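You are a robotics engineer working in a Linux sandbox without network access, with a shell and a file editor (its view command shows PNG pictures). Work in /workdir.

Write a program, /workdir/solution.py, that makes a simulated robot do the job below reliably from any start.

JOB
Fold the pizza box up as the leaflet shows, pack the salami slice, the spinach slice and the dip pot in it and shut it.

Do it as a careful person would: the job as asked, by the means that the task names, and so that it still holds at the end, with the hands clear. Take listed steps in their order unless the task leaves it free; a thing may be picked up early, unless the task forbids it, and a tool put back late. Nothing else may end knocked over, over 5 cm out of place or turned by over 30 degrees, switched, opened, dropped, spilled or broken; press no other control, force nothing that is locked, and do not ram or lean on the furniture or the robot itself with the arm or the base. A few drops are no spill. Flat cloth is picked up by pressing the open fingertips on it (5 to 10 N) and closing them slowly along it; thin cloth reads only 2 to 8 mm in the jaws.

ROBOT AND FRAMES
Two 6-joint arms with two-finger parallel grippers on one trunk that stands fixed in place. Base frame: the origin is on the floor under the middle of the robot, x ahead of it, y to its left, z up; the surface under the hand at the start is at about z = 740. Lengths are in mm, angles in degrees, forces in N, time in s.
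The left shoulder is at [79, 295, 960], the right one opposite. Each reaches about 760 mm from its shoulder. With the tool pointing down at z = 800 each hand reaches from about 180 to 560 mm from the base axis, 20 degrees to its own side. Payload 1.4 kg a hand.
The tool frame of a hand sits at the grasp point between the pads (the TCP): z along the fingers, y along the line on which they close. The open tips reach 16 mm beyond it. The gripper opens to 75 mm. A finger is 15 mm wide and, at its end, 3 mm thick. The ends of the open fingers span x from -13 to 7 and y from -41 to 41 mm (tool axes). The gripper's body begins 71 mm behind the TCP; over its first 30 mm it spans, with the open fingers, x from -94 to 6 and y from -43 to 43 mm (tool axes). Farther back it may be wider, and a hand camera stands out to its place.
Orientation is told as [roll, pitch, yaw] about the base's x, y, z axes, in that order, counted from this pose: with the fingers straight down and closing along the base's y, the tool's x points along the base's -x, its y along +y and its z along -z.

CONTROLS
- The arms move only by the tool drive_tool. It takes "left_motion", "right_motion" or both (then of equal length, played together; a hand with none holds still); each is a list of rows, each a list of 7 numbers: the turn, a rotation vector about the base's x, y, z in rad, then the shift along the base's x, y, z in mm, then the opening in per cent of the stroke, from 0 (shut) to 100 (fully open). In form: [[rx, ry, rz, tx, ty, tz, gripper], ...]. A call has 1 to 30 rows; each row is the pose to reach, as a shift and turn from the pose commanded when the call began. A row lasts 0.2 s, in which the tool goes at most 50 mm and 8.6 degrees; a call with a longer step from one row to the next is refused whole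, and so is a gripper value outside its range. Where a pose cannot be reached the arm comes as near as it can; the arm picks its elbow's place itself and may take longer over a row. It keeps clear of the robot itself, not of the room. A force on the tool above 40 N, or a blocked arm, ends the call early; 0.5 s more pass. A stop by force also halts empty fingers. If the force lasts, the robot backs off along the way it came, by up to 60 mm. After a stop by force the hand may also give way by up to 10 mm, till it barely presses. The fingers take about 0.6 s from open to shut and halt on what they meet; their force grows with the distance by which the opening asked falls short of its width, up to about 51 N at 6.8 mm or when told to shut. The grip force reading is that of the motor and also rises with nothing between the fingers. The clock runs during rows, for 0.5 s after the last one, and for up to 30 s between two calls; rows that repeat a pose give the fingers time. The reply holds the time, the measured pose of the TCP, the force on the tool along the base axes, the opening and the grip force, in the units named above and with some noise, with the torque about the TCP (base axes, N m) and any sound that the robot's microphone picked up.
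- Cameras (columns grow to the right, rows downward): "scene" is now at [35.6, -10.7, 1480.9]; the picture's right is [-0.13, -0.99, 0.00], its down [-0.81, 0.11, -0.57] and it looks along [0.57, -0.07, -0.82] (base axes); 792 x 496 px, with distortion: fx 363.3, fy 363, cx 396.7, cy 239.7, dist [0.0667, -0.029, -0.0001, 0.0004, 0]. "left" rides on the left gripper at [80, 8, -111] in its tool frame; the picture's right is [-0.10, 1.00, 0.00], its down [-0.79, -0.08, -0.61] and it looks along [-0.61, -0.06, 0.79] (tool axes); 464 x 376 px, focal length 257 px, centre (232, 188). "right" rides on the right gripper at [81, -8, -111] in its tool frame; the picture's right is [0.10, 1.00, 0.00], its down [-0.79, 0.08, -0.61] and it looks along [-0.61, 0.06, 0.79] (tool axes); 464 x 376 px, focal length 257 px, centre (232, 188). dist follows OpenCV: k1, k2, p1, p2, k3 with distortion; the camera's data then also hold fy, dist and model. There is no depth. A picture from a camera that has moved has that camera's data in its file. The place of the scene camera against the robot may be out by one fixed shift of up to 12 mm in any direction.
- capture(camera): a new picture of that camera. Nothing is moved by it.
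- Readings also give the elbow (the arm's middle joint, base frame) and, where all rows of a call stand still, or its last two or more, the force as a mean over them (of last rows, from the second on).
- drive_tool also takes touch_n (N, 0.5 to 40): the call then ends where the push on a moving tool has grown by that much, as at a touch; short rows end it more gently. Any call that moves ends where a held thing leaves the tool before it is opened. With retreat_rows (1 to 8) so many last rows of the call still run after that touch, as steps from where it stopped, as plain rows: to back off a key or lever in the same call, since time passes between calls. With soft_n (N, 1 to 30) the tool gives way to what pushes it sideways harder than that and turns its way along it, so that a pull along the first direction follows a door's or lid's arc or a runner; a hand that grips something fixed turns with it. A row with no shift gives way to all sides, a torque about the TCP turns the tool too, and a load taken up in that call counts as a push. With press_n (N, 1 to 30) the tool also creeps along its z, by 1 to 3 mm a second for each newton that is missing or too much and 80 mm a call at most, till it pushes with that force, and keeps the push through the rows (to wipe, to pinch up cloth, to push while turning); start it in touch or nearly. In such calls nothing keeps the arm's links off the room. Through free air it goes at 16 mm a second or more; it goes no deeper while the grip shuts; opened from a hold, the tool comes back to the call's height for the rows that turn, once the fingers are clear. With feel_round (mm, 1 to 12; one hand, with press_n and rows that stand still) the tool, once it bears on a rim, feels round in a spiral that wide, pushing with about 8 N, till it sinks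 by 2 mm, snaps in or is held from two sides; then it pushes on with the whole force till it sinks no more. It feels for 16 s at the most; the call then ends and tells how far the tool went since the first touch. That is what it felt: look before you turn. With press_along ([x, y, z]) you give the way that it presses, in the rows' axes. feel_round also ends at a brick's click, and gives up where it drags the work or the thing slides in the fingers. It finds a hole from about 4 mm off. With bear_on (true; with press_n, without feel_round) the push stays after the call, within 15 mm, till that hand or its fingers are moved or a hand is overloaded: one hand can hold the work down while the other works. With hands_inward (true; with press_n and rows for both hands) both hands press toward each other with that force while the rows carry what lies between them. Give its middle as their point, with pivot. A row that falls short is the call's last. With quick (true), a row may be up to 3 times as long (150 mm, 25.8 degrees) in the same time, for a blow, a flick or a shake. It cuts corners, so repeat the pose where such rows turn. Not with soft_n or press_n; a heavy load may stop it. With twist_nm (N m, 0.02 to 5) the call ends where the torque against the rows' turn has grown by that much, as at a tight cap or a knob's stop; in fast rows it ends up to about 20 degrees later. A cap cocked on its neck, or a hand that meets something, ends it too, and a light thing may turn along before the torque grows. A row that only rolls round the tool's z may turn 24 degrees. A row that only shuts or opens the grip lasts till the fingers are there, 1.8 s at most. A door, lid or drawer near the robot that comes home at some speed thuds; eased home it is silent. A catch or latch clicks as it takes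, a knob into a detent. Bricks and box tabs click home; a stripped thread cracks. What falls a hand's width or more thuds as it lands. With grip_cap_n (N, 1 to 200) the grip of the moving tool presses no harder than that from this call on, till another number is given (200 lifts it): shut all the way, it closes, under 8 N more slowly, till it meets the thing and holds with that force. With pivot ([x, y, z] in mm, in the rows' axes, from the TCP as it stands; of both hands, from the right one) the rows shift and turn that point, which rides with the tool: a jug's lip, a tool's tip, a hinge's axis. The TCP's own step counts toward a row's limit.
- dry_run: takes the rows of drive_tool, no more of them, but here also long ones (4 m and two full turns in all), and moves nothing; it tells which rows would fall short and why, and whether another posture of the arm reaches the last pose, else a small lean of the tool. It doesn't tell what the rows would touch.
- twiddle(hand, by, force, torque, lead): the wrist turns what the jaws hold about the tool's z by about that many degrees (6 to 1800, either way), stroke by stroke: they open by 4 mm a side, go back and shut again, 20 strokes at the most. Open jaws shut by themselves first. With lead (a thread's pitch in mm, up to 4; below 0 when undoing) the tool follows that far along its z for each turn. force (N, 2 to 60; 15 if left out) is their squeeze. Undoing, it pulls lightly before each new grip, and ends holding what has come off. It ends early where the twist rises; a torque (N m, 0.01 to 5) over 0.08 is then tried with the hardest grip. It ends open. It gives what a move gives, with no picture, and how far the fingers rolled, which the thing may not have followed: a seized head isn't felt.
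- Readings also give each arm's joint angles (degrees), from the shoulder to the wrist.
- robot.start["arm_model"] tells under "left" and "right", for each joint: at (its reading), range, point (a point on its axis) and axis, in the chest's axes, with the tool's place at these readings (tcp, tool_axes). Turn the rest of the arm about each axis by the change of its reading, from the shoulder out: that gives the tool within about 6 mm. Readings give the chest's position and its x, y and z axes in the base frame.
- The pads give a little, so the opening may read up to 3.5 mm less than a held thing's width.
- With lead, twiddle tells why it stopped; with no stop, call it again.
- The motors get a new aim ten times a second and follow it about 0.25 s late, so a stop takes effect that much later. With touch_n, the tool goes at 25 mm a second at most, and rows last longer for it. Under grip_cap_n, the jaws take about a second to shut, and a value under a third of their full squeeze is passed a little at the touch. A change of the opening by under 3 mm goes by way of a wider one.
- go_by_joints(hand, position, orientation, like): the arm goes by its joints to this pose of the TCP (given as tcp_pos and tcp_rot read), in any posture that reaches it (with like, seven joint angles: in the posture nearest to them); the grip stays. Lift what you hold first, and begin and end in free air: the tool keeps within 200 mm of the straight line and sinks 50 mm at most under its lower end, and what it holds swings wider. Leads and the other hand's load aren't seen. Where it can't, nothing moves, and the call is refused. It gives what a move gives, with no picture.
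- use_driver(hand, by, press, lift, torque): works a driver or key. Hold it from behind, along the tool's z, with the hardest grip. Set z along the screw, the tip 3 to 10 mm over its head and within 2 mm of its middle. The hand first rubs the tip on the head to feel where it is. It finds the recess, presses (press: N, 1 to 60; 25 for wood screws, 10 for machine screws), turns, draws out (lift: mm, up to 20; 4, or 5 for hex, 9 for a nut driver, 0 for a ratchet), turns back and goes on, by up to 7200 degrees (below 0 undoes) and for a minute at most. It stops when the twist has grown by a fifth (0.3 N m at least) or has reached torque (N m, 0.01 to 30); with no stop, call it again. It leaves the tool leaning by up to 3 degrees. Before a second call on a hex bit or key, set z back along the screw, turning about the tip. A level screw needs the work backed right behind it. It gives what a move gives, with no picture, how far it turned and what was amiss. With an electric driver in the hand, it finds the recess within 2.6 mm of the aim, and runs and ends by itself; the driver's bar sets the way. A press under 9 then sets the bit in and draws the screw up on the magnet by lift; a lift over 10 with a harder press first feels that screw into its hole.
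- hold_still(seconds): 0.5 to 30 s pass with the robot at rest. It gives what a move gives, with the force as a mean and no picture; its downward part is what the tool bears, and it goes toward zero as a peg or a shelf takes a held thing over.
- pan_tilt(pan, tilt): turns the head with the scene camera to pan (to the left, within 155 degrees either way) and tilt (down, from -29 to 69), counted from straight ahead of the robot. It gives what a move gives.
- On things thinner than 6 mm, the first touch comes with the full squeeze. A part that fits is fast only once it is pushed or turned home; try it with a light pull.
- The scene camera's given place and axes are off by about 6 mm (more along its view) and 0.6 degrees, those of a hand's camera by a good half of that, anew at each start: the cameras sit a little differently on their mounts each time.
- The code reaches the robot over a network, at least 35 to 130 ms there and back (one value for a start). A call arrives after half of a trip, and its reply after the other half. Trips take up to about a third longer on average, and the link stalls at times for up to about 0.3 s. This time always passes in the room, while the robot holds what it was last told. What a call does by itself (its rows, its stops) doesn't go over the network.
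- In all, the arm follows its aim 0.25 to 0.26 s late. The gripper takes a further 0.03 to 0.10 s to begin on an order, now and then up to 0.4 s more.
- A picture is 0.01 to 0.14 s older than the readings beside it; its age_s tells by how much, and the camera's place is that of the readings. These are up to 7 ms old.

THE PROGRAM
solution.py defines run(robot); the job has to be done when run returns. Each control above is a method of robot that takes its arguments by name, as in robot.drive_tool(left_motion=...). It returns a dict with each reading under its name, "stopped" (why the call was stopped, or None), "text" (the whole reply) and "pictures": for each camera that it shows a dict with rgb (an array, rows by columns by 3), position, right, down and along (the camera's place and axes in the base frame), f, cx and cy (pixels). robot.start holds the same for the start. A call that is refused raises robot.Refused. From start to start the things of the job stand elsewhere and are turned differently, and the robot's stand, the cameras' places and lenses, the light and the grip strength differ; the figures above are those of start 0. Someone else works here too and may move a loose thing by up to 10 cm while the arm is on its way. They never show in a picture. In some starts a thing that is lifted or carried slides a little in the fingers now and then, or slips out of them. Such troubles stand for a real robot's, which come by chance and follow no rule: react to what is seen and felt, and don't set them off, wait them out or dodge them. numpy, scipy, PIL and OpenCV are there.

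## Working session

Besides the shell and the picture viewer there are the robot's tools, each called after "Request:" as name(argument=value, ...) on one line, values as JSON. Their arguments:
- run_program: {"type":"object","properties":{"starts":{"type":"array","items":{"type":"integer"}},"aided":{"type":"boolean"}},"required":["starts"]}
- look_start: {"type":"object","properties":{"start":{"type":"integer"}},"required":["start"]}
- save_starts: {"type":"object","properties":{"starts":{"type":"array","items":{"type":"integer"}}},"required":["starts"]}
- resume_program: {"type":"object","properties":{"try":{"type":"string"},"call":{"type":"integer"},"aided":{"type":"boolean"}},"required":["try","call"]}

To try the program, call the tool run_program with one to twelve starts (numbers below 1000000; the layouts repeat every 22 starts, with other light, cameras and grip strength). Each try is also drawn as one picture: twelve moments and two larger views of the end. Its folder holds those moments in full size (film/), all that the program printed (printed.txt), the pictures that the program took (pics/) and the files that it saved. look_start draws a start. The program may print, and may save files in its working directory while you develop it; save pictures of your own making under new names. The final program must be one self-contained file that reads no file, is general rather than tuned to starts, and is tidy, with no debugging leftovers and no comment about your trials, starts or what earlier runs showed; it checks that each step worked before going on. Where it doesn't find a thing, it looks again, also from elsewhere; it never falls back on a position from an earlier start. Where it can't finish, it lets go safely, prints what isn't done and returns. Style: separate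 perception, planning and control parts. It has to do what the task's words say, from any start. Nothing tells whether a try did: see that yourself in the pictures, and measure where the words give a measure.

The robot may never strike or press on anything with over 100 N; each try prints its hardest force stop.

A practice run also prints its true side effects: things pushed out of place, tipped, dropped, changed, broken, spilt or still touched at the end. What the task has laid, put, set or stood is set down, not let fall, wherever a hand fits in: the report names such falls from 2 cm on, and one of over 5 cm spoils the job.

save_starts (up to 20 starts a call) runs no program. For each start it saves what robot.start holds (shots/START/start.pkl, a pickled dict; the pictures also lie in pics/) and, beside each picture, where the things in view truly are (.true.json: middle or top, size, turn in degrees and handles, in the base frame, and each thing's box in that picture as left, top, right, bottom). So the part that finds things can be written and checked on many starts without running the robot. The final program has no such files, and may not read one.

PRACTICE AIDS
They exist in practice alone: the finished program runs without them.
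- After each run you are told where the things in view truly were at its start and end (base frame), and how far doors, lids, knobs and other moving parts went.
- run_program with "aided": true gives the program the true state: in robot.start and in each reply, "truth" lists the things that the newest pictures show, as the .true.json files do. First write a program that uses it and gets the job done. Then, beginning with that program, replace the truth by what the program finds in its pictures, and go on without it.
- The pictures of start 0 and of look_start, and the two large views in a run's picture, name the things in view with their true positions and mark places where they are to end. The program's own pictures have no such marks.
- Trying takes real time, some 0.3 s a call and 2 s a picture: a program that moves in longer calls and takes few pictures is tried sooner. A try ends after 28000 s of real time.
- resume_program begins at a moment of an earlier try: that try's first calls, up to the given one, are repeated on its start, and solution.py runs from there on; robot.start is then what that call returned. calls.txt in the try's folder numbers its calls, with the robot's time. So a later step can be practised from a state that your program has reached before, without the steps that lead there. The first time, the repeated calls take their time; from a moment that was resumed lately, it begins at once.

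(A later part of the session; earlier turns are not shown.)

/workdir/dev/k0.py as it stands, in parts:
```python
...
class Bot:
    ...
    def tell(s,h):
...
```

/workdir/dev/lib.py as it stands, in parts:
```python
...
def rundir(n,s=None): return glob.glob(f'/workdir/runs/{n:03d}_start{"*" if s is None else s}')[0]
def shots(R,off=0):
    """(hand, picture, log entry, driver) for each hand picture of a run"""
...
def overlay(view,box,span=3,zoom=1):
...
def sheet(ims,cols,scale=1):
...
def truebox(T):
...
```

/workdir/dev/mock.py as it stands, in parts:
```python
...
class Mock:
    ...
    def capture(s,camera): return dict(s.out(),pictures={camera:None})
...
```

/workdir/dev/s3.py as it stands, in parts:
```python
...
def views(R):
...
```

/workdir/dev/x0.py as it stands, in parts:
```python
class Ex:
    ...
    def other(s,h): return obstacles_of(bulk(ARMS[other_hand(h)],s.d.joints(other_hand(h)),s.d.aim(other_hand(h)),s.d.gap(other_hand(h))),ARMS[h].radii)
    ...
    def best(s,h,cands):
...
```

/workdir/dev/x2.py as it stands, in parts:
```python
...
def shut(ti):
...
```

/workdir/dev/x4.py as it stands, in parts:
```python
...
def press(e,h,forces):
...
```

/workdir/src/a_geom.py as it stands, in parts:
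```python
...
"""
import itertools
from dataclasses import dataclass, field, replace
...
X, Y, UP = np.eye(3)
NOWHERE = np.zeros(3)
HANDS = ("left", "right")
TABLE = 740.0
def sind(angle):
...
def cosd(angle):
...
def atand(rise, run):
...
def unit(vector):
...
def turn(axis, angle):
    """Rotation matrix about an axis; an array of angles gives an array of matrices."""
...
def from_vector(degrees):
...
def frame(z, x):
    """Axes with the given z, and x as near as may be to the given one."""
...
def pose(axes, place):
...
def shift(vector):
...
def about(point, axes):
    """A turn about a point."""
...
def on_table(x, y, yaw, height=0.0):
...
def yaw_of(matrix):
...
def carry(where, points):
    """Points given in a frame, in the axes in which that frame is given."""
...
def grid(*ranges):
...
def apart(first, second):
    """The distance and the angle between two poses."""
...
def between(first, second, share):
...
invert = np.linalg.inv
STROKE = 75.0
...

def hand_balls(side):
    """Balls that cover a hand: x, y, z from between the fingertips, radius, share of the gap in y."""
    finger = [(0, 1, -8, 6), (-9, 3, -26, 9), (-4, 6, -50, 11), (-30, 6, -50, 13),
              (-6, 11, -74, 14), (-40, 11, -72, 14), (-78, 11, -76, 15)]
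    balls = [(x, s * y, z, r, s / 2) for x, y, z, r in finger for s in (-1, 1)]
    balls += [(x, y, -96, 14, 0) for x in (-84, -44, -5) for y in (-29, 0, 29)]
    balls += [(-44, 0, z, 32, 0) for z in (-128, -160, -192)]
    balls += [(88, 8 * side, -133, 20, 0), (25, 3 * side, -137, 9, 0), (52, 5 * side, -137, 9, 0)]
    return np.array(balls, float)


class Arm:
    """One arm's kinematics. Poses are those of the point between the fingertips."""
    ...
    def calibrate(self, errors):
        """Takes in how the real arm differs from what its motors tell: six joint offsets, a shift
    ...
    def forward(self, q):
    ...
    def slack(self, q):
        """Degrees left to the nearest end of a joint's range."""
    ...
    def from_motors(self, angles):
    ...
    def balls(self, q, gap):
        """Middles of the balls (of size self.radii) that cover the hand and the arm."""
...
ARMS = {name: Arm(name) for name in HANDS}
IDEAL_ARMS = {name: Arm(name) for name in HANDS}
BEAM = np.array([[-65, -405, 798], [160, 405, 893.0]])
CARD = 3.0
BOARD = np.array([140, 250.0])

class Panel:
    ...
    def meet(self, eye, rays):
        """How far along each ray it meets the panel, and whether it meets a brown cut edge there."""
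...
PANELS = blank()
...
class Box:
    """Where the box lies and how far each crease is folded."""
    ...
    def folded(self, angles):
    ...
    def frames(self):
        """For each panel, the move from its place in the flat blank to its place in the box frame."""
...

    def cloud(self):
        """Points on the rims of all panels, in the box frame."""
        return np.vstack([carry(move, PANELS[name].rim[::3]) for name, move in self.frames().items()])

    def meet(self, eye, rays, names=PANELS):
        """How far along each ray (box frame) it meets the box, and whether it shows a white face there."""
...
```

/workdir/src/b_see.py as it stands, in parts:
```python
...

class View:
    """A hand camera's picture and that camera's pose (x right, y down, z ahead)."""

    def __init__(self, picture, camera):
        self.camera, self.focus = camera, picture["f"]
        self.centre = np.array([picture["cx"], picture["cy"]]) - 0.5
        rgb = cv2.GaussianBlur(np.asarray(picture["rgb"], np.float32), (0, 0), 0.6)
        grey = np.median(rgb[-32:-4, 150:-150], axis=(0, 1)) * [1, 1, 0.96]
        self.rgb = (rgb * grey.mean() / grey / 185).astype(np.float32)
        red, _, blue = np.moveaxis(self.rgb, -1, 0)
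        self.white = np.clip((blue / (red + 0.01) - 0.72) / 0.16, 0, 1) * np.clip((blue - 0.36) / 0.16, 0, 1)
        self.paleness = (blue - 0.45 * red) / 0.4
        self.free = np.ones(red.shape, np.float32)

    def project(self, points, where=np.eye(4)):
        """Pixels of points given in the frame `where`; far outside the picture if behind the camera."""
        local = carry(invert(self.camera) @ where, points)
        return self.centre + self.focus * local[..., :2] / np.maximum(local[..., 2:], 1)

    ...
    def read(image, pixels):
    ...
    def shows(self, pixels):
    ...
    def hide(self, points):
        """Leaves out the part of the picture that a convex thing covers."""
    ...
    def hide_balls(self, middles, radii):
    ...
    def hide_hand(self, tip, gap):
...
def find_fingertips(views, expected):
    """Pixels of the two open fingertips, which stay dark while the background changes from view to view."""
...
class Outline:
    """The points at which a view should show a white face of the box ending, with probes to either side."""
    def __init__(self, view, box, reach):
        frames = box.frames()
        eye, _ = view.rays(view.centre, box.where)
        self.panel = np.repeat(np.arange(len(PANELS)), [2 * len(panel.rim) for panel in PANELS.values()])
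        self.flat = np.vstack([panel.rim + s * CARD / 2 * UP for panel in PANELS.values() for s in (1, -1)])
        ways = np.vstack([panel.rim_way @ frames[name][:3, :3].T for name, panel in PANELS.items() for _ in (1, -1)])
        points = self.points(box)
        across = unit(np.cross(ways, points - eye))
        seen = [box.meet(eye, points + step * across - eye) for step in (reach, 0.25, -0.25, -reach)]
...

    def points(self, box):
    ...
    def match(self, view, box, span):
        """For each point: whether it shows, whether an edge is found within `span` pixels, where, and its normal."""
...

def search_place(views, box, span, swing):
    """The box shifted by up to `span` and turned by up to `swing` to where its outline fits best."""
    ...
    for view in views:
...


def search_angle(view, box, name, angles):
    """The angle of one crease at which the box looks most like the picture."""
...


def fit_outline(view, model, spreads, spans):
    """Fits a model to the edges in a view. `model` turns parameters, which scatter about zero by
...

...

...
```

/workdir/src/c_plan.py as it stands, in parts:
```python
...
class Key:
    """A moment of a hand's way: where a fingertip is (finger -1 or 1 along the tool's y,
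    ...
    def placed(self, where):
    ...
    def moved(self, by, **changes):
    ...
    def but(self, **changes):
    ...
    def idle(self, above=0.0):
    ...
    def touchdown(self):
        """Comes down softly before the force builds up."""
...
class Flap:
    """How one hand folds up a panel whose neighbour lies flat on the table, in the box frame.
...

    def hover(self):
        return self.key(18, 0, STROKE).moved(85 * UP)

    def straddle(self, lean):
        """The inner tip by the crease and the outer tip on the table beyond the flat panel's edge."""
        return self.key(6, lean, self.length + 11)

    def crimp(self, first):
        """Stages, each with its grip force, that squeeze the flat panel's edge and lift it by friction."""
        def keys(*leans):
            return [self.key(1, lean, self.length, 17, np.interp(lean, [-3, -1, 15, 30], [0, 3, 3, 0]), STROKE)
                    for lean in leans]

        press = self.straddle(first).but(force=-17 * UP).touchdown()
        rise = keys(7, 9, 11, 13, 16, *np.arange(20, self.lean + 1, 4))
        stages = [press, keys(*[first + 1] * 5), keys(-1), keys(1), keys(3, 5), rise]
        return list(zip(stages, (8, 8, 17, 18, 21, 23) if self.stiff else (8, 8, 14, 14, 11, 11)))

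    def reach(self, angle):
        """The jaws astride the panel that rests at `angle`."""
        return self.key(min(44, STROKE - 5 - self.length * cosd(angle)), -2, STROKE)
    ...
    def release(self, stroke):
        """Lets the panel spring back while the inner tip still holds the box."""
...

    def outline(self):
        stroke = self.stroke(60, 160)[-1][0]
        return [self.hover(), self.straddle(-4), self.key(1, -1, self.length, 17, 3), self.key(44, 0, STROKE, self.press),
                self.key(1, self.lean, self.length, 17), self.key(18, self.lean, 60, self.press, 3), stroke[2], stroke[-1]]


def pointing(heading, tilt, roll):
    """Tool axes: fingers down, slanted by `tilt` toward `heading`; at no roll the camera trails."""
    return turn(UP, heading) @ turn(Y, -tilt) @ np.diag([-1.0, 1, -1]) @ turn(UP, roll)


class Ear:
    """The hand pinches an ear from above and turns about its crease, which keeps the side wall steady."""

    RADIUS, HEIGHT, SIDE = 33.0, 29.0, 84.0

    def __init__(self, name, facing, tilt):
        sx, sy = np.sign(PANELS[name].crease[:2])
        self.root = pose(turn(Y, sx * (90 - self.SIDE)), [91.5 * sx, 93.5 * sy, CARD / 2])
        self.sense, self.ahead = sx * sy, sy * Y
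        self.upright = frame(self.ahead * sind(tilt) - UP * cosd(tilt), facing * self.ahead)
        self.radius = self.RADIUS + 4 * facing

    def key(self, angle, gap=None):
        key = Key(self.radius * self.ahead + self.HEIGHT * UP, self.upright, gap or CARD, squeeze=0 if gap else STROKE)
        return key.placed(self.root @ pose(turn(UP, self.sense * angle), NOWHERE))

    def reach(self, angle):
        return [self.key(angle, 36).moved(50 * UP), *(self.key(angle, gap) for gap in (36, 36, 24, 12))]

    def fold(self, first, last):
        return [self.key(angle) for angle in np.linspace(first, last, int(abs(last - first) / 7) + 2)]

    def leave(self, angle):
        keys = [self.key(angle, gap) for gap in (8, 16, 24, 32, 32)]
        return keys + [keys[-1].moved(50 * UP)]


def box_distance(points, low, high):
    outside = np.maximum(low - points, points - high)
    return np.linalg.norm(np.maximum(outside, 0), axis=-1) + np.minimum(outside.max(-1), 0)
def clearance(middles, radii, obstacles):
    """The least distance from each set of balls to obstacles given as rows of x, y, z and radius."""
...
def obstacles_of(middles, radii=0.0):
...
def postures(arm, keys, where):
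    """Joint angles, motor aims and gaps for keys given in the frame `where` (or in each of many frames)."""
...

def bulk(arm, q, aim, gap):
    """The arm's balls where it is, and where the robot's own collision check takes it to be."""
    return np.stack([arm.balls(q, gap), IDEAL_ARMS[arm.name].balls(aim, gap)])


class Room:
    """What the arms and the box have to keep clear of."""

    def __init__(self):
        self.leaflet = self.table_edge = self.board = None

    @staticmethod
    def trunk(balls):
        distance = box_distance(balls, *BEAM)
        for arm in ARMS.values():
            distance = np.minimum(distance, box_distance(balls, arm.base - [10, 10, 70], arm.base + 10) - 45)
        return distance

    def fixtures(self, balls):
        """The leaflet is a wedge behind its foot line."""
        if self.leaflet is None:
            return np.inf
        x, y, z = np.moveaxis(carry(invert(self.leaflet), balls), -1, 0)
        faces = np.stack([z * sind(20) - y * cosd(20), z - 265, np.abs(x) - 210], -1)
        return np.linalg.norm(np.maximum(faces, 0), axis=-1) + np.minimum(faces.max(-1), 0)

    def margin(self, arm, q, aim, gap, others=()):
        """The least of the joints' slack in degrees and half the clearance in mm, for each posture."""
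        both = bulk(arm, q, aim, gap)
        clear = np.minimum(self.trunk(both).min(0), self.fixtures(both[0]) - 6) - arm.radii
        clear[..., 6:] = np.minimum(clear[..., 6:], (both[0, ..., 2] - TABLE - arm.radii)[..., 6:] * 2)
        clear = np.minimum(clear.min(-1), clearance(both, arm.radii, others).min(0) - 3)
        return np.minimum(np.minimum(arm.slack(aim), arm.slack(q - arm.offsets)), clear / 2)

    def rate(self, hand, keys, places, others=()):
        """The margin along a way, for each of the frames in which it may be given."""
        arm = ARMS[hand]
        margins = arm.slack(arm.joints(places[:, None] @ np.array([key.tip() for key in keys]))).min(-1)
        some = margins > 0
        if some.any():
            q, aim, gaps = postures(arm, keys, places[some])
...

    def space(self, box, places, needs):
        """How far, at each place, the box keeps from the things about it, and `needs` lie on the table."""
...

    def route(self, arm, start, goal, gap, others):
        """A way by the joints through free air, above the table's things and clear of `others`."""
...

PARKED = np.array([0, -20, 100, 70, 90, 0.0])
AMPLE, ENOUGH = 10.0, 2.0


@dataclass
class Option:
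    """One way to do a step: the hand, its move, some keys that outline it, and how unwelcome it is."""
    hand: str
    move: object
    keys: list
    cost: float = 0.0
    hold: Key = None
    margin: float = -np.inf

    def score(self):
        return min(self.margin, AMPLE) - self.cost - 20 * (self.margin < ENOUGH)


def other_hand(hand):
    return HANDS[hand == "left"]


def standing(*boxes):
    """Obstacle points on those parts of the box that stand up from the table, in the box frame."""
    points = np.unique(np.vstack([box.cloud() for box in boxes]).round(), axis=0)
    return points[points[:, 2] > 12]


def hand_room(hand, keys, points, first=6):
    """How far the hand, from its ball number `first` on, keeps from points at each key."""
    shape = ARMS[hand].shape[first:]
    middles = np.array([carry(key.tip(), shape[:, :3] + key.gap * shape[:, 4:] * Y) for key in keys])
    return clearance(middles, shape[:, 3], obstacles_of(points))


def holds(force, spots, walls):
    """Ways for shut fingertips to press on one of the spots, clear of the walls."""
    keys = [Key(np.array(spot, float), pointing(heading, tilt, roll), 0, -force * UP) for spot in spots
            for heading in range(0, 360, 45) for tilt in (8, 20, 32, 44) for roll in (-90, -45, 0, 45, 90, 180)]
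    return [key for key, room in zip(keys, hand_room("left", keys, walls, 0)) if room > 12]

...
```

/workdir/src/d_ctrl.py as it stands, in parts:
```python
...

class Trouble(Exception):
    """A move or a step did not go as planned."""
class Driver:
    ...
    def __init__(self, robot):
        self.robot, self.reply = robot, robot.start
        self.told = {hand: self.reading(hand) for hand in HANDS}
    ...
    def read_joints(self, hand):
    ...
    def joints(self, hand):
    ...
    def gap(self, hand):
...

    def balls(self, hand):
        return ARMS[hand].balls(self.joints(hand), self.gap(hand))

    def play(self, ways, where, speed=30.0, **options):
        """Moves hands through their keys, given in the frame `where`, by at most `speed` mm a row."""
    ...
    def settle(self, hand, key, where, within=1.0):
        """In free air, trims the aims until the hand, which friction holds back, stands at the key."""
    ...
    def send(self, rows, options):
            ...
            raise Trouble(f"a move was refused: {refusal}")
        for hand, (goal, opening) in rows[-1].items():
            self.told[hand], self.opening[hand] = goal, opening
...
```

```bash
cd /workdir/dev; cat > /tmp/q.py <<'E'
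from s3 import *
for h in HANDS: ARMS[h].calibrate(np.zeros(12))
ims=[]
for i in(0,3,5,7,9,10):
    V,T=views(rundir(50,i));G=grid(np.arange(950,50,-3.),np.arange(750,-550,-3.),[TABLE]).reshape(300,-1,3)
    num=0;den=1e-9
    for v in V:
        p=v.project(G);w=v.shows(p)/np.linalg.norm(G-v.camera[:3,3],axis=-1)**6*1e15;num=num+v.read(v.rgb,p)*w[...,None];den=den+w[...,None]
    im=np.clip(num/den*185,0,255).astype(np.uint8);t=T['leaflet'];P=carry(on_table(*t['centre'][:2],t['yaw']),[[-210,-96,0],[210,-96,0]])
    cv2.line(im,*[(int((750-p[1])/3),int((950-p[0])/3)) for p in P],(255,0,0));ims.append(im)
print([k for k in T])
sheet(ims,3)
E
cp /tmp/q.py q.py; python3 q.py
```

```text
['pizza box', 'salami slice', 'inside', 'spinach slice', 'dip pot', 'back wall', 'right side', 'right back ear', 'left side', 'left front ear', 'front wall', 'left back ear', 'wall top', 'right front ear', 'lid', 'inner wall', 'right lid wing', 'leaflet', 'left lid wing', 'dark wooden board']
```

View /tmp/a.png

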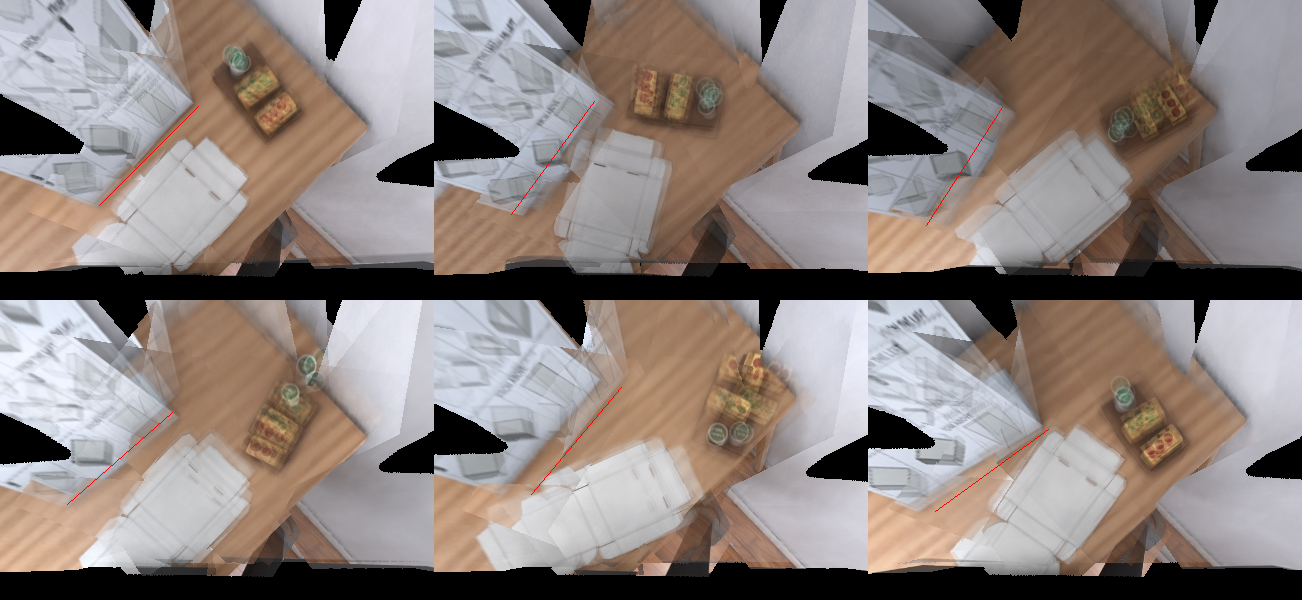

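```bash
cd /workdir; mkdir -p dev/old; cp src/*.py dev/old/; python3 - <<'E'
s=open('src/b_see.py').read()
a=s.index('    def __init__(self, picture, camera):');b=s.index('    def project(')
s=s[:a]+'''    def __init__(self, picture, hand, motors, gaps):
        self.hand, self.motors, self.gaps = hand, motors, gaps
        self.camera = pose(np.column_stack([picture[axis] for axis in ("right", "down", "along")]), picture["position"])
        self.focus, self.centre = picture["f"], np.array([picture["cx"], picture["cy"]]) - 0.5
        rgb = cv2.GaussianBlur(np.asarray(picture["rgb"], np.float32), (0, 0), 0.6)
        grey_gripper = np.median(rgb[-32:-4, 150:-150], axis=(0, 1)) * [1, 1, 0.96]
        self.rgb = (rgb * grey_gripper.mean() / grey_gripper / 185).astype(np.float32)
        red, green, blue = np.moveaxis(self.rgb + 0.005, -1, 0)
        self.white = ramp(blue / red, 0.73, 0.89) * ramp(blue, 0.36, 0.52)
        self.wood = red * ramp(green / red, 0.66, 0.74) * ramp(blue / red, 0.85, 0.75) * ramp(blue / green, 0.6, 0.7)
        self.paleness = (blue - 0.45 * red) / 0.4
        self.free = np.ones(red.shape, np.float32)

'''+s[b:]
s=s.replace('class View:','''def ramp(values, none, full):
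    return np.clip((values - none) / (full - none), 0, 1)


class View:''',1)
a=s.index('def search_place');b=s.index('def search_angle')
s=s[:a]+'''def search_shape(probes, around, spans, step, doubt=0.3):
    """The place near `around` (within spans of x, y and yaw) at which a shape shows best, and its score.
    Each probe is a view, an image that is bright on the shape, points on its rim and steps into it."""
    moves = grid(*(np.arange(-(span // size), span // size + 1) * size for span, size in zip(spans, (step, step, step / 2.5))))
    places = around @ on_table(*moves.T, -TABLE)
    scores = -((moves / np.maximum(spans, 1)) ** 2).sum(1)
    for view, image, rim, inward in probes:
        for part in np.array_split(np.arange(len(places)), 1 + len(places) // 1000):
            inside, outside = (view.project(rim + sense * inward, places[part]) for sense in (1, -1))
            contrast = view.read(image, inside) - view.read(image, outside)
            scores[part] += ((contrast - doubt) * view.shows(inside) * view.shows(outside)).sum(1)
    return places[scores.argmax()], scores.max()


def search_place(views, box, span, swing):
    """The box shifted by up to `span` and turned by up to `swing` to where its outline fits best."""
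    step, probes = max(span / 16, 3.0), []
    for view in views:
        outline = Outline(view, box, step if step > 3 else 1.5)
        some = slice(None, None, int(step / 2))
        probes.append((view, view.white, outline.points(box)[some], outline.reach * outline.inward[some]))
    return replace(box, where=search_shape(probes, box.where, (span, span, swing), step)[0])


'''+s[b:]
s=s.replace("        frames = box.frames()\n        eye, _ = view.rays","        self.reach, frames = reach, box.frames()\n        eye, _ = view.rays")
a=s.index('def fit_outline')
s=s[:a]+'''def fit_outline(view, guess, model, count):
    """Fits a model to the edges in a view, beginning with those of the box `guess`. `model` turns `count`
    parameters, which scatter about zero by one, into a camera pose and a box. Gives the parameters,
    their covariance, and for each panel how many outline points should show and how many fit."""
    values, box = np.zeros(count), guess
    for span, widest in ((9, 60), (5, 5), (3, 3)):
        outline = Outline(view, box, 1.6)
        shows, found, edges, normals = outline.match(view, box, span)

        def misses(trial):
            view.camera, shape = model(trial)
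            return ((view.project(outline.points(shape), shape.where) - edges) * normals).sum(1) * found

        slopes = np.column_stack([misses(values + 0.05 * way) for way in np.eye(count)])
        slopes = (slopes - misses(values)[:, None]) / 0.05
        for scale in np.geomspace(widest, max(span / 6, 0.6), 10):
            miss = misses(values)
            weights = 0.4 / (1 + (miss / scale) ** 2) ** 2
            sharpness = slopes.T @ (weights[:, None] * slopes) + np.eye(count)
            values -= np.linalg.solve(sharpness, slopes.T @ (weights * miss) + values)
        view.camera, box = model(values)
    fits = shows & found & (np.abs(misses(values)) < 1.6)
    counts = {name: (shows[outline.panel == k].sum(), fits[outline.panel == k].sum()) for k, name in enumerate(PANELS)}
    return values, invert(sharpness), counts


class Tracker:
    """One Gaussian belief about the box's place, its creases, and the errors of both arms and their cameras."""

    CREASES = [name for name in PANELS if name != "floor" and not name.endswith("tab")]
    PLACE, ANGLES, ERRORS = slice(0, 3), slice(3, 17), {"left": slice(17, 32), "right": slice(32, 47)}
    FINGERTIPS = np.array([[4, -39.5, -1.5], [4, 39.5, -1.5]])

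    def __init__(self):
        self.state = np.r_[350, np.zeros(46)]
        self.covariance = np.diag(np.r_[30, 30, 8, [0.3] * 14, Arm.ERROR_SPREADS, Arm.ERROR_SPREADS] ** 2)
        self.mounts = {}
        self.calibrate_arms()

    @property
    def box(self):
        return self.box_at(self.state)

    def box_at(self, state):
        return Box(on_table(*state[self.PLACE])).folded(dict(zip(self.CREASES, state[self.ANGLES])))

    def camera_at(self, state, view):
        arm, errors = copy.copy(ARMS[view.hand]), state[self.ERRORS[view.hand]]
        arm.calibrate(errors)
        askew = about(self.FINGERTIPS.mean(0), from_vector(errors[12:]))
        return arm.forward(arm.from_motors(view.motors[view.hand])) @ askew @ self.mounts[view.hand]

    def calibrate_arms(self):
        for hand, arm in ARMS.items():
            arm.calibrate(self.state[self.ERRORS[hand]].copy())

    def find_mount(self, views):
        """Shifts a camera on its hand till the open fingertips show where they do in its first pictures."""
        view = views[0]
        nominal = invert(IDEAL_ARMS[view.hand].forward(view.motors[view.hand])) @ view.camera

        def fingertips(by):
            view.camera = shift(by) @ nominal
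            return view.project(self.FINGERTIPS)

        found = find_fingertips(views, fingertips(NOWHERE))
        by = NOWHERE if found is None else least_squares(lambda by: (fingertips(by) - found).ravel(), NOWHERE).x
        self.mounts[view.hand] = shift(by) @ nominal

    def prepare(self, view):
        """Places a view's camera and leaves the robot itself out of its picture."""
        view.camera, other = self.camera_at(self.state, view), ARMS[other_hand(view.hand)]
        view.free[:] = 1
        view.hide_hand(view.camera @ invert(self.mounts[view.hand]), view.gaps[view.hand])
        view.hide_balls(other.balls(other.from_motors(view.motors[other.name]), view.gaps[other.name]), other.radii)
        view.hide(grid(*np.linspace(*BEAM, 9).T))
        return view

    def expect(self, box):
        self.state[self.PLACE] = *box.where[:2, 3], yaw_of(box.where)
        self.state[self.ANGLES] = [box.angles[name] for name in self.CREASES]

    def loosen(self):
        """The box has been touched, or someone may have moved it."""
        self.covariance += np.diag(np.r_[6, 6, 2, [1.0] * 14, np.zeros(30)] ** 2)

    def update(self, view, guess, unknown=()):
        """Takes in a view if it bears out the guess; the creases named as unknown are searched for first."""
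        state, covariance = self.state.copy(), self.covariance.copy()
        for name in [*unknown, *unknown[:-1]]:
            guess = search_angle(view, guess, name, np.arange(-4, 125, 4.0))
            index = self.ANGLES.start + self.CREASES.index(name)
            state[index], covariance[index, index] = guess.angles[name], covariance[index, index] + 36
        root, target = np.linalg.cholesky(covariance), carry(view.camera, 250 * UP)

        def model(values):
            trial = state + root @ values[6:]
            jitter = shift(0.5 * values[:3]) @ about(target, from_vector(0.18 * values[3:6]))
            return jitter @ self.camera_at(trial, view), self.box_at(trial)

        values, spread, counts = fit_outline(view, guess, model, len(state) + 6)
        shown, fitting = np.sum(list(counts.values()), 0)
        self.last = counts, values @ values
        if fitting < max(40, 0.55 * shown) or any(counts[name][1] < max(5, 0.4 * counts[name][0]) for name in unknown[-1:]):
            return False
        self.state, self.covariance = state + root @ values[6:], root @ spread[6:, 6:] @ root.T
        self.calibrate_arms()
        return True

    def follow(self, view, unknown=()):
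        """Finds the box near where it is expected, or else farther off."""
        before = self.box
        self.loosen()
        for spans in ([(24, 7)], [(130, 45), (24, 7)]):
            guess = before
            for span, swing in spans:
                guess = search_place([self.prepare(view)], guess, span, swing)
            self.expect(guess)
            if self.update(view, guess, unknown):
                return True
        self.expect(before)
        return False

    def find(self, views):
        """Finds the flat blank anywhere before the robot, and the arms' errors with it. Gives the views that fit."""
        self.expect(search_place([self.prepare(view) for view in views[::2]], Box(on_table(350, 50, 0)), 240, 180))
        return [view for view in views if self.update(view, search_place([self.prepare(view)], self.box, 60, 9))]


def rectangle(size, height, step):
    """Points on a level rectangle's rim, and steps into it."""
    rim, inward = [], []
    for across, along in ((X, Y), (-X, Y), (Y, X), (-Y, X)):
        half = np.r_[size[:2], 0] / 2
        for t in np.arange(step / 2 - half @ along, half @ along, step):
            rim.append(half * across + t * along + height * UP)
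            inward.append(-across)
    return np.array(rim), np.array(inward)


def find_fixtures(views, box):
    """The table's near edge and the leaflet's foot (x along them, y away from the robot), and the board."""
    for view in views:
        for panel in PANELS.values():
            view.hide(carry(box.where, panel.corners))

    def locate(image, rim, inward, around, spans, doubt):
        for step, reach in ((16, 12), (4, 5)):
            probes = [(view, image(view), rim, reach * inward) for view in views]
            around, score = search_shape(probes, around, spans, step, doubt)
            spans = np.minimum(spans, (24, 24, 8))
        return around if score > 4 else None

    edge = locate(lambda view: view.wood, grid(np.arange(-400, 600, 20), [0], [0]), Y, on_table(200, 0, -90), (0, 200, 80), 0.15)
    if edge is None:
        return None, None, None
    face = turn(X, -20) @ UP
    foot, side = grid(np.arange(-195, 196, 30), [0], [0]), np.arange(20, 150, 30)[:, None] * face
    leaflet = locate(lambda view: view.white, np.vstack([foot, side - 210 * X, side + 210 * X]),
                     np.repeat([face, X, -X], [len(foot), len(side), len(side)], 0), edge @ shift(400 * Y), (450, 160, 25), 0.3)
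    board = locate(lambda view: -view.wood - view.white, *rectangle(BOARD, BOARD[2], 30),
                   on_table(600, -100, 0), (250, 320, 90), 0.15)
    return edge, leaflet, board
'''
open('src/b_see.py','w').write(s)
s=open('src/a_geom.py').read()
s=s.replace("import itertools","import copy\nimport itertools").replace("BOARD = np.array([140, 250.0])","BOARD = np.array([140, 250, 10.0])")
s=s.replace('''def hand_balls(side):''','''def other_hand(hand):
    return HANDS[hand == "left"]


def hand_balls(side):''')
open('src/a_geom.py','w').write(s)
E
cd dev; cat >> lib.py <<'E'
def load(R):
    out=[]
    for h,c,e,d in shots(R):
        v=View(c,h,{g:d.read_joints(g) for g in HANDS},{g:d.gap(g) for g in HANDS});v.T=e['T'];v.file=c['file'];out.append(v)
    return out
def xyw(W): return np.r_[W[:2,3],yaw_of(W)].round(1) if W is not None else None
def surveyed(i):
    V=load(rundir(50,i));t=Tracker()
    for h in HANDS: t.find_mount([v for v in V if v.hand==h])
    ok=t.find(V);return t,V,ok
E
cat > q.py <<'E'
from lib import *
ims=[]
for i in map(int,sys.argv[1:]):
    t0=time.time();t,V,ok=surveyed(i);T=V[-1].T;t1=time.time();pickle.dump(t.__dict__,open(f'/tmp/tr{i}.pkl','wb'))
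    F=find_fixtures([t.prepare(v) for v in V],t.box);l=T['leaflet'];b=T.get('dark wooden board')
    print(i,len(ok),len(V),xyw(t.box.where)-xyw(truebox(T).where),'edge',xyw(F[0])[2],-invert(F[0])[1,3].round(),'leaf',xyw(invert(on_table(*l['centre'][:2],l['yaw']))@F[1]),'board',b and F[2] is not None and xyw(invert(on_table(*b['centre'][:2],b['yaw']))@F[2]),round(t1-t0),round(time.time()-t1),flush=True)
E
(python3 q.py 0 2 4 6 8 10 & python3 q.py 1 3 5 7 9; wait)
```

```text
1 8 9 [-1.8  2.4 -0.1] edge -43.6 137.0 leaf [  0.9 -93.8   1.8] board [   0.2   -8.9 -178. ] 19 1
0 9 10 [ 1.4  1.  -0.2] edge -45.2 146.0 leaf [  3.6 -94.5  -0.2] board [-2.3 -0.6  1.8] 20 2
3 8 10 [-2.   1.6  0.4] edge -45.2 195.0 leaf [ -3.7 -92.    0.4] board [  7.1   3.2 179.4] 20 2
2 10 10 [-1.2  1.1 -0.3] edge -45.2 146.0 leaf [ -0.3 -94.8  -0.4] board [   1.    -8.  -179.2] 22 2
5 10 10 [-0.2  0.8  0.5] edge -43.6 233.0 leaf [  0.2 -94.3   0.6] board [-5.   9.1  1.4] 25 2
4 10 10 [-0.6 -0.8  0.3] edge -45.2 142.0 leaf [  0.6 -92.9   0. ] board [-2.4  7.6  2.6] 23 2
6 9 10 [-0.6  0.7 -0.2] edge -45.2 195.0 leaf [  1.8 -93.   -0.4] board [-10.2   1.1  -1. ] 20 2
7 9 10 [ 2.2 -2.4 -0.3] edge -45.2 142.0 leaf [  9.6 -94.5   0.6] board [  4.6  -7.1 178.8] 23 2
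8 9 9 [0.8 1.  0. ] edge -45.2 146.0 leaf [  2.5 -95.3  -0.6] board [   6.4    0.7 -179.6] 19 2
9 9 10 [ 1.7 -0.4 -0.6] edge -45.2 191.0 leaf [  4.4 -92.   -0.4] board [-1.4  7.6  0.2] 22 2
10 10 10 [ 0.4  0.9 -0.6] edge -45.2 146.0 leaf [  4.6 -95.2  -0.8] board [-5.3 -1.1 -2.4] 18 1
```

```bash
cd /workdir/dev; cat > q.py <<'E'
from lib import *
t=Tracker();t.__dict__=pickle.load(open('/tmp/tr2.pkl','rb'));t.calibrate_arms();ims=[];rg=np.random.default_rng(0)
for r in map(int,sys.argv[1:]):
  for v in load(rundir(r)):
    if 'pizza box' not in v.T: continue
    tb=truebox(v.T)
    if r>50: tb=tb.folded({n:a for n,a in(('left side',89),('right side',89),('front wall',89),('wall top',85),('inner wall',94),('left front ear',90),('right front ear',90)) if n not in v.T})
    tip=ARMS[v.hand].forward(v.motors[v.hand])[:3,3];F=tb.frames();n=min(t.CREASES,key=lambda n:np.linalg.norm((carry(tb.where@F[n],PANELS[n].corners.mean(0))-tip)[:2]))
    t.expect(replace(tb,where=tb.where@on_table(*rg.normal(0,[6,6,2]),-TABLE)).folded({n:tb.angles[n]+rg.normal(0,15)}));t0=time.time();ok=t.follow(v,[n]);c=np.sum(list(t.last[0].values()),0);i=3+t.CREASES.index(n)
    print(r,v.file[-13:-4],int(ok),c,'%.0f'%t.last[1],xyw(t.box.where)-xyw(tb.where),n,np.array(t.last[0][n]),'%.0f/%.0f +-%.1f'%(t.box.angles[n],tb.angles[n],t.covariance[i,i]**.5),'%.1fs'%(time.time()-t0));ims.append(overlay(v,t.box))
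sheet(ims[::max(1,len(ims)//12)][:12],4,.85)
E
python3 q.py 58 61 62 65
```

```text
58 /301_left 1 [178 176] 1 [2.4 0.9 0. ] lid flap [123 122] 100/100 +-0.7 0.8s
58 /303_left 1 [179 178] 0 [2.4 0.8 0. ] lid flap [123 122] 100/100 +-0.7 0.8s
58 /305_left 1 [99 99] 1 [ 2.8 -0.7  0.2] left lid wing [58 58] 1/0 +-3.9 0.8s
58 /316_left 1 [97 96] 1 [3.5 0.2 0.9] left lid wing [60 59] -3/0 +-4.0 0.6s
58 /327_left 1 [82 76] 4 [2.7 0.2 0.3] left lid wing [51 45] 17/13 +-4.2 0.5s
58 /336_left 1 [102  91] 1 [ 0.6 -2.1 -0.3] left lid wing [52 47] 28/29 +-2.4 0.6s
58 /347_left 1 [91 85] 2 [ 0.  -3.9 -0.3] left lid wing [47 46] 34/37 +-2.4 0.7s
58 /357_left 1 [76 75] 1 [ 1.4 -1.5  0.4] left lid wing [41 41] 88/88 +-0.9 0.7s
58 /359_left 1 [202 129] 2 [ 0.7 -0.8  0.4] right lid wing [99 42] 124/80 +-6.6 0.6s
58 /368_left 0 [182  65] 0 [-3.6 -1.8  1.6] right lid wing [81 36] 118/96 +-6.7 1.5s
58 /374_left 1 [78 76] 1 [ 1.1 -1.2  0.1] left back ear [14 14] -1/-1 +-1.0 0.8s
58 /380_left 1 [69 61] 0 [ 0.3 -1.3 -0.4] left back ear [20 13] 42/40 +-1.2 0.6s
58 /388_left 1 [251 148] 1 [ 0.4  0.7 -0.4] left back ear [19 17] 42/40 +-1.1 0.6s
58 /394_left 1 [267 171] 1 [1.4 0.7 0.2] left back ear [15 11] 89/88 +-1.7 0.6s
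58 /402_left 1 [222 193] 3 [-1.1 -1.5  0.1] right back ear [20 20] -6/-5 +-0.8 0.6s
61 /470_left 0 [164 118] 0 [-0.8 -7.4  3.5] lid flap [40  0] 92/99 +-2.9 1.2s
61 488_right 1 [102  59] 1 [-1.   6.1  0.9] front wall [26 20] 92/90 +-6.5 0.7s
61 /499_left 1 [83 62] 0 [-8.8  0.9  0.2] lid [44 32] 58/40 +-2.6 1.0s
62 485_right 0 [81  4] 0 [ 6.8 -1.9  3.6] front wall [27  2] 70/89 +-6.7 1.8s
62 494_right 0 [130  15] 0 [-5.4  4.3  0.1] front wall [27  0] 119/89 +-6.7 2.1s
65 /242_left 1 [99 88] 0 [16.8  0.7  0. ] left side [41 39] 72/89 +-5.7 0.8s
65 /244_left 1 [107  94] 2 [0.  2.4 0.1] lid flap [44 38] 13/0 +-5.3 0.6s
65 /257_left 1 [141 140] 1 [-0.3  0.5 -0.3] lid flap [80 80] 8/11 +-3.3 0.7s
65 /269_left 1 [106  96] 1 [-2.8  2.2 -0.3] lid flap [45 43] 26/11 +-3.7 0.5s
65 /283_left 1 [108 105] 4 [-4.   3.  -0.4] lid flap [45 45] 28/11 +-2.3 0.5s
65 /296_left 1 [101 100] 5 [ 0.6 -0.8 -0.2] lid flap [44 43] 33/36 +-2.0 0.6s
65 /306_left 1 [103  93] 9 [-3.9  4.4  0.1] lid flap [41 41] 63/36 +-2.1 0.5s
65 /308_left 1 [103 101] 1 [ 1.6 -1.5  0.1] left lid wing [58 56] -0/0 +-4.1 0.7s
65 /321_left 1 [101  97] 1 [ 2.9 -0.1  1. ] left lid wing [58 55] -0/8 +-4.6 0.6s
```

View /tmp/a.png

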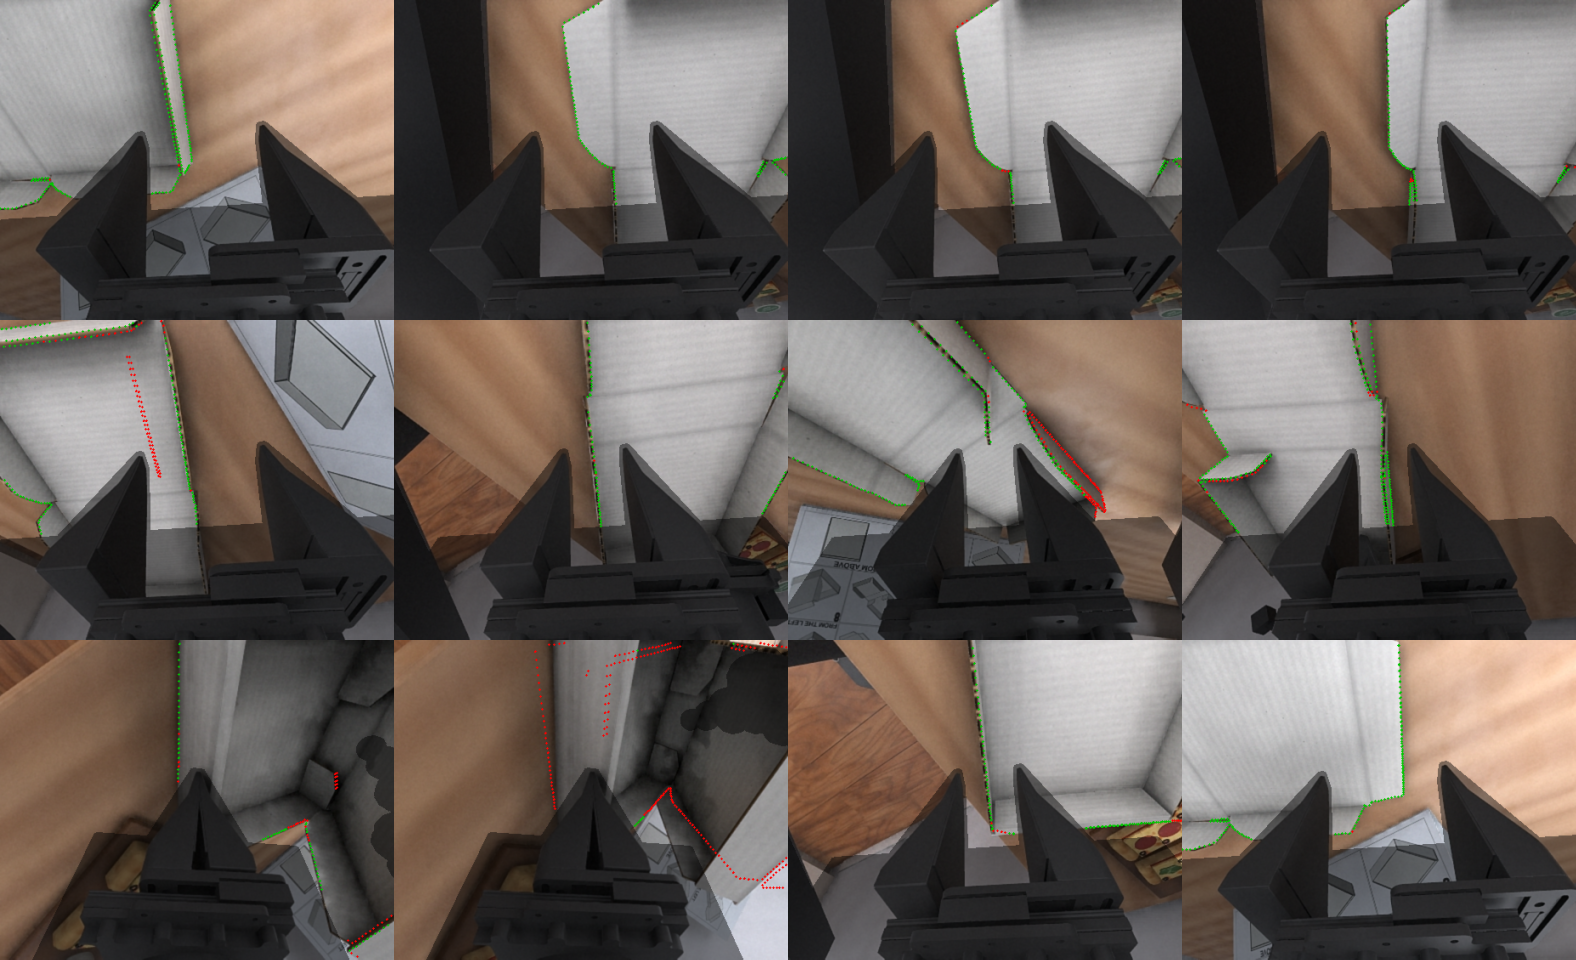

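```bash
cd /workdir; python3 - <<'E'
s=open('src/b_see.py').read()
a=s.index('def search_angle');b=s.index('def fit_outline')
s=s[:a]+'''def search_angle(views, box, name):
    """The box with one crease at the angle at which it looks most like the pictures."""
    moving = [name]
    for other, panel in PANELS.items():
        moving += [other] * (panel.parent in moving)
    angles = np.arange(-4, 112, 2.0)
    boxes = [box.folded({name: angle}) for angle in angles]
    swept = np.vstack([each.cloud(moving) for each in boxes[::6]])
    scores = -np.abs(angles - box.angles[name]) / 5
    for view in views:
        area = np.zeros_like(view.free)
        cv2.fillConvexPoly(area, cv2.convexHull(np.clip(view.project(swept, box.where), -999, 1999).astype(np.int32)), 1)
        rows, columns = (index[::1 + len(index) // 5000] for index in np.nonzero(area * view.free))
        eye, rays = view.rays(np.column_stack([columns, rows]), box.where)
        behind, still = box.meet(eye, rays, [other for other in PANELS if other not in moving])
        for index, each in enumerate(boxes):
            depth, white = each.meet(eye, rays, moving)
            scores[index] += (view.white[rows, columns] - 0.6) @ np.where(depth < behind, white, still)
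    return boxes[scores.argmax()]


'''+s[b:]
a=s.index('    def loosen(');b=s.index('    def find(self')
s=s[:a]+'''    def loosen(self, by, unknown=()):
        """Allows for the box having shifted by about that much, and for creases having changed."""
        creases = [6.0 if name in unknown else by / 6 for name in self.CREASES]
        self.covariance = self.covariance + np.diag(np.r_[by, by, by / 3, creases, np.zeros(30)] ** 2)

    def update(self, view, guess):
        """Takes in a view if it bears out the guess. Gives None where it shows too little to tell."""
        root, target = np.linalg.cholesky(self.covariance), carry(view.camera, 250 * UP)

        def model(values):
            state = self.state + root @ values[6:]
            jitter = shift(0.5 * values[:3]) @ about(target, from_vector(0.18 * values[3:6]))
            return jitter @ self.camera_at(state, view), self.box_at(state)

        values, spread, shown, fitting = fit_outline(view, guess, model, len(self.state) + 6)
        view.quality = shown, fitting, int(values @ values)
        if shown < 50:
            return None
        if fitting < 0.55 * shown:
            return False
        self.state, self.covariance = self.state + root @ values[6:], root @ spread[6:, 6:] @ root.T
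        self.calibrate_arms()
        return True

    def refine(self, view):
        """Takes in a close view; false if the box is not where it is believed to be."""
        self.loosen(1.5)
        return self.update(self.prepare(view), self.box) is not False

    def follow(self, views, unknown):
        """Finds the box near where it is expected, or else farther off, and the angles of the unknown creases."""
        before, state, covariance = self.box, self.state, self.covariance
        for span, swing in ((30, 9), (140, 50)):
            guess = search_place([self.prepare(view) for view in views], before, span, swing)
            for _ in range(2):
                for name in unknown:
                    guess = search_angle(views, guess, name)
                guess = search_place(views, guess, 15, 5)
            self.loosen(6, unknown)
            self.expect(guess)
            if sum(bool(self.update(self.prepare(view), self.box)) for view in views) >= 2:
                return True
            self.state, self.covariance = state, covariance
            self.calibrate_arms()
        return False

'''+s[b:]
s=s.replace('''        self.state[self.PLACE] = *box.where[:2, 3], yaw_of(box.where)
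        self.state[self.ANGLES] = [box.angles[name] for name in self.CREASES]
''','''        angles = [box.angles[name] for name in self.CREASES]
        self.state = np.r_[box.where[:2, 3], yaw_of(box.where), angles, self.state[self.ANGLES.stop:]]
''')
s=s.replace('''    fits = shows & found & (np.abs(misses(values)) < 1.6)
    counts = {name: (shows[outline.panel == k].sum(), fits[outline.panel == k].sum()) for k, name in enumerate(PANELS)}
    return values, invert(sharpness), counts''','''    return values, invert(sharpness), shows.sum(), (shows & found & (np.abs(misses(values)) < 1.6)).sum()''').replace("and for each panel how many outline","and how many outline")
s=s.replace("        self.mounts = {}\n","        self.mounts, self.leaflet = {}, None\n")
s=s.replace("        view.hide(grid(*np.linspace(*BEAM, 9).T))\n","""        view.hide(grid(*np.linspace(*BEAM, 9).T))
        if self.leaflet is not None:
            view.hide(carry(self.leaflet, grid(np.linspace(-215, 215, 9), np.linspace(-4, 285, 9)) @ [X, LEAFLET_FACE]))
""")
s=s.replace("    face = turn(X, -20) @ UP\n","").replace("[:, None] * face","[:, None] * LEAFLET_FACE").replace("[face, X, -X]","[LEAFLET_FACE, X, -X]")
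s+='''

def food_images(view, name):
    """Where a picture has the colours of a food's top, and those that only this food has."""
    red, green, blue = np.moveaxis(view.rgb + 0.02, -1, 0)
    if name == "dip pot":
        label = ramp(green / red, 1.15, 1.35) * ramp(blue / red, 0.95, 1.1)
        return label, label
    baked = ramp(blue / np.maximum(red, green), 0.57, 0.49)
    if name == "salami slice":
        return baked, ramp(green / red, 0.58, 0.48)
    leaves = ramp(green / red, 1.0, 1.15) * ramp(blue / red, 0.95, 0.8)
    return np.maximum(baked, leaves), leaves


def find_food(views, name, around, span, support):
    """The pose of a food's underside within `span` of `around`, or None. `support` tells how high things lie at a place."""
    size = FOODS[name]
    if name == "dip pot":
        inward = turn(UP, np.arange(0, 360, 15)) @ X
        rim, swing = size[2] * UP - 22 * inward, 0
    else:
        (rim, inward), swing = rectangle(size, size[2] - 4, 12), 90
    middle = grid([-8, 0, 8], np.linspace(-0.3, 0.3, 7) * size[1], [size[2]])
    images = [food_images(view, name) for view in views]
    for step, spans in ((8, (span, span, swing)), (2, (14, 14, swing / 12))):
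        probes = [(view, top, rim, (3 + step / 2) * inward) for view, (top, _) in zip(views, images)]
        if step > 2:
            probes += [(view, own, middle + 25 * X, -25 * X) for view, (_, own) in zip(views, images)]
        around, score = search_shape(probes, on_table(*around[:2, 3], yaw_of(around), support(around)), spans, step, 0.2)
    pixels = [view.project(middle, around) for view in views]
    marked = max((view.read(own, at) * view.shows(at)).mean() for view, (_, own), at in zip(views, images, pixels))
    return around if score > 5 and marked > 0.2 else None
'''
open('src/b_see.py','w').write(s)

s=open('src/a_geom.py').read()
s=s.replace("BOARD = np.array([140, 250, 10.0])",'''BOARD = np.array([140, 250, 10.0])
FOODS = {"salami slice": np.array([50, 112, 20.0]), "spinach slice": np.array([50, 112, 20.0]),
         "dip pot": np.array([51, 51, 24.0])}
LEAFLET_FACE = turn(X, -20) @ UP''')
s=s.replace('''    def cloud(self):
        """Points on the rims of all panels, in the box frame."""
        return np.vstack([carry(move, PANELS[name].rim[::3]) for name, move in self.frames().items()])
''','''    def cloud(self, names=PANELS):
        """Points on the rims of panels, in the box frame."""
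        frames = self.frames()
        return np.vstack([carry(frames[name], PANELS[name].rim[::3]) for name in names])
''')
open('src/a_geom.py','w').write(s)

s=open('src/c_plan.py').read()
a=s.index('    def outline(self):');b=s.index('def pointing(')
s=s[:a]+'''    def outline(self):
        stroke = self.stroke(60, 160)[-1][0]
        return [self.hover(), self.straddle().but(force=-17 * UP), self.key(44, 0, STROKE, self.press),
                self.key(1, self.lean, self.length, 17), self.key(18, self.lean, 60, self.press, 3), stroke[2], stroke[-1]]


class Roll(Flap):
    """Pushes the front wall up by the inner wall's raised edge, rolls that over the ears and pinches the two."""

    def __init__(self, facing, tilt, slide, raised):
        super().__init__("front wall", facing, tilt, slide)
        self.come = [self.at(-122, 70, -24, 0), self.at(-120, 8, -24, 0)]
        self.up = [self.at(-116, 0, -24, 0, 0, -1), self.at(-102, 0, -24, 0, 2, 0)]
        for wall in np.linspace(0, 78, 14):
            lean = np.interp(wall, [30, 78], [-24, -15])
            edge = self.section(wall, min(wall, 6), max(raised, 16 + min(wall, 14)), 47)
            self.up.append(self.at(*(edge - 11 * self.way(90 + lean) - 7 * self.way(180 + lean)), lean, 0,
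                                   np.interp(wall, [0, 40, 78], [5, 3.5, 3]), np.interp(wall, [0, 15, 70], [0, 1.5, 0])))
        self.over = []
        for bend in np.linspace(38, 140, 14):
            top = np.interp(bend, [38, 74, 180], [7, 16, 90])
            tip = self.section(84, top, bend - top, 37) - np.interp(bend, [35, 90], [4, 1.5]) * self.way(174 + bend)
            lever = tip - self.section(84, top, 0, 0)
            torques = [280, np.interp(bend - top, [16, 46, 140], [0, 240, 420])]
            force = np.linalg.solve([[tip[1], -tip[0]], [lever[1], -lever[0]]], torques)
            gap = max(0, tip[0] + np.interp(bend, [35, 100], [-25, 24]))
            self.over.append(self.at(*tip, np.interp(bend, [35, 100], [-15, 0]), gap, *force))
        for t in np.linspace(0, 1, 9)[1:]:
            place = tip + ([8.5, 17] - tip) * [t, min(1, 1.5 * t)]
            self.over.append(self.at(*place, 0, gap + (10 - gap) * t, force[0] * (1 - t), -6))
        self.pinch = [self.astride(25, 10, 0, -6).but(squeeze=STROKE)] * 2
        self.seat = [*[self.astride(28, 16, 3, 0)] * 3, *(self.astride(height, 16, 3, -10) for height in (25, 20, 15, 12)),
                     *[self.astride(12, 10, 3, -6)] * 5]
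        self.leave = [self.astride(12, 9), *[self.astride(14, 40)] * 3, self.astride(80, 40)]

    @staticmethod
    def way(angle):
        return np.array([-cosd(angle), sind(angle)])

    def section(self, wall, top, inner, along):
        """The inset and height of a point on the inner wall."""
        return 49 * self.way(wall) + 7 * self.way(wall + top) + along * self.way(wall + top + inner)

    def at(self, inset, height, lean, gap, inward=0.0, upward=0.0):
        return self.key(inset, lean, gap, -upward, inward).but(point=self.origin - inset * self.out + height * UP)

    def astride(self, height, gap, inward=0.0, upward=0.0):
        return self.at(3.5, height, 0, gap, inward, upward).but(finger=0)

    def outline(self):
        return [self.come[0], *self.up[::5], *self.over[4::4], self.leave[-1], self.seat[-1]]


'''+s[b:]
s=s.replace('''    def straddle(self, lean):''','''    def straddle(self):''').replace("self.key(6, lean, self.length + 11)","self.key(6, -4, self.length + 11)")
s=s.replace("def crimp(self, first):","def crimp(self):").replace("self.straddle(first)","self.straddle()").replace("[first + 1] * 5","[-3] * 5")
a=s.index('def box_distance(')
s=s[:a]+'''def sweep(key, stations, steps=4):
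    """Keys made from values that run evenly from station to station."""
    return [key(*values) for a, b in zip(stations, stations[1:]) for values in np.linspace(a, b, steps + 1)[1:]]


def backward(angle):
    """The direction that rises by `angle` from the way in which the flat lid lies."""
    return cosd(angle) * Y + sind(angle) * UP


def lid_crease(wall):
    return PANELS["back wall"].crease + 49 * backward(wall)


class Raise:
    """Shut fingers wedge under the lid's end, run down the lid to its crease and push the stiff back wall up."""

    def __init__(self, facing, tilt):
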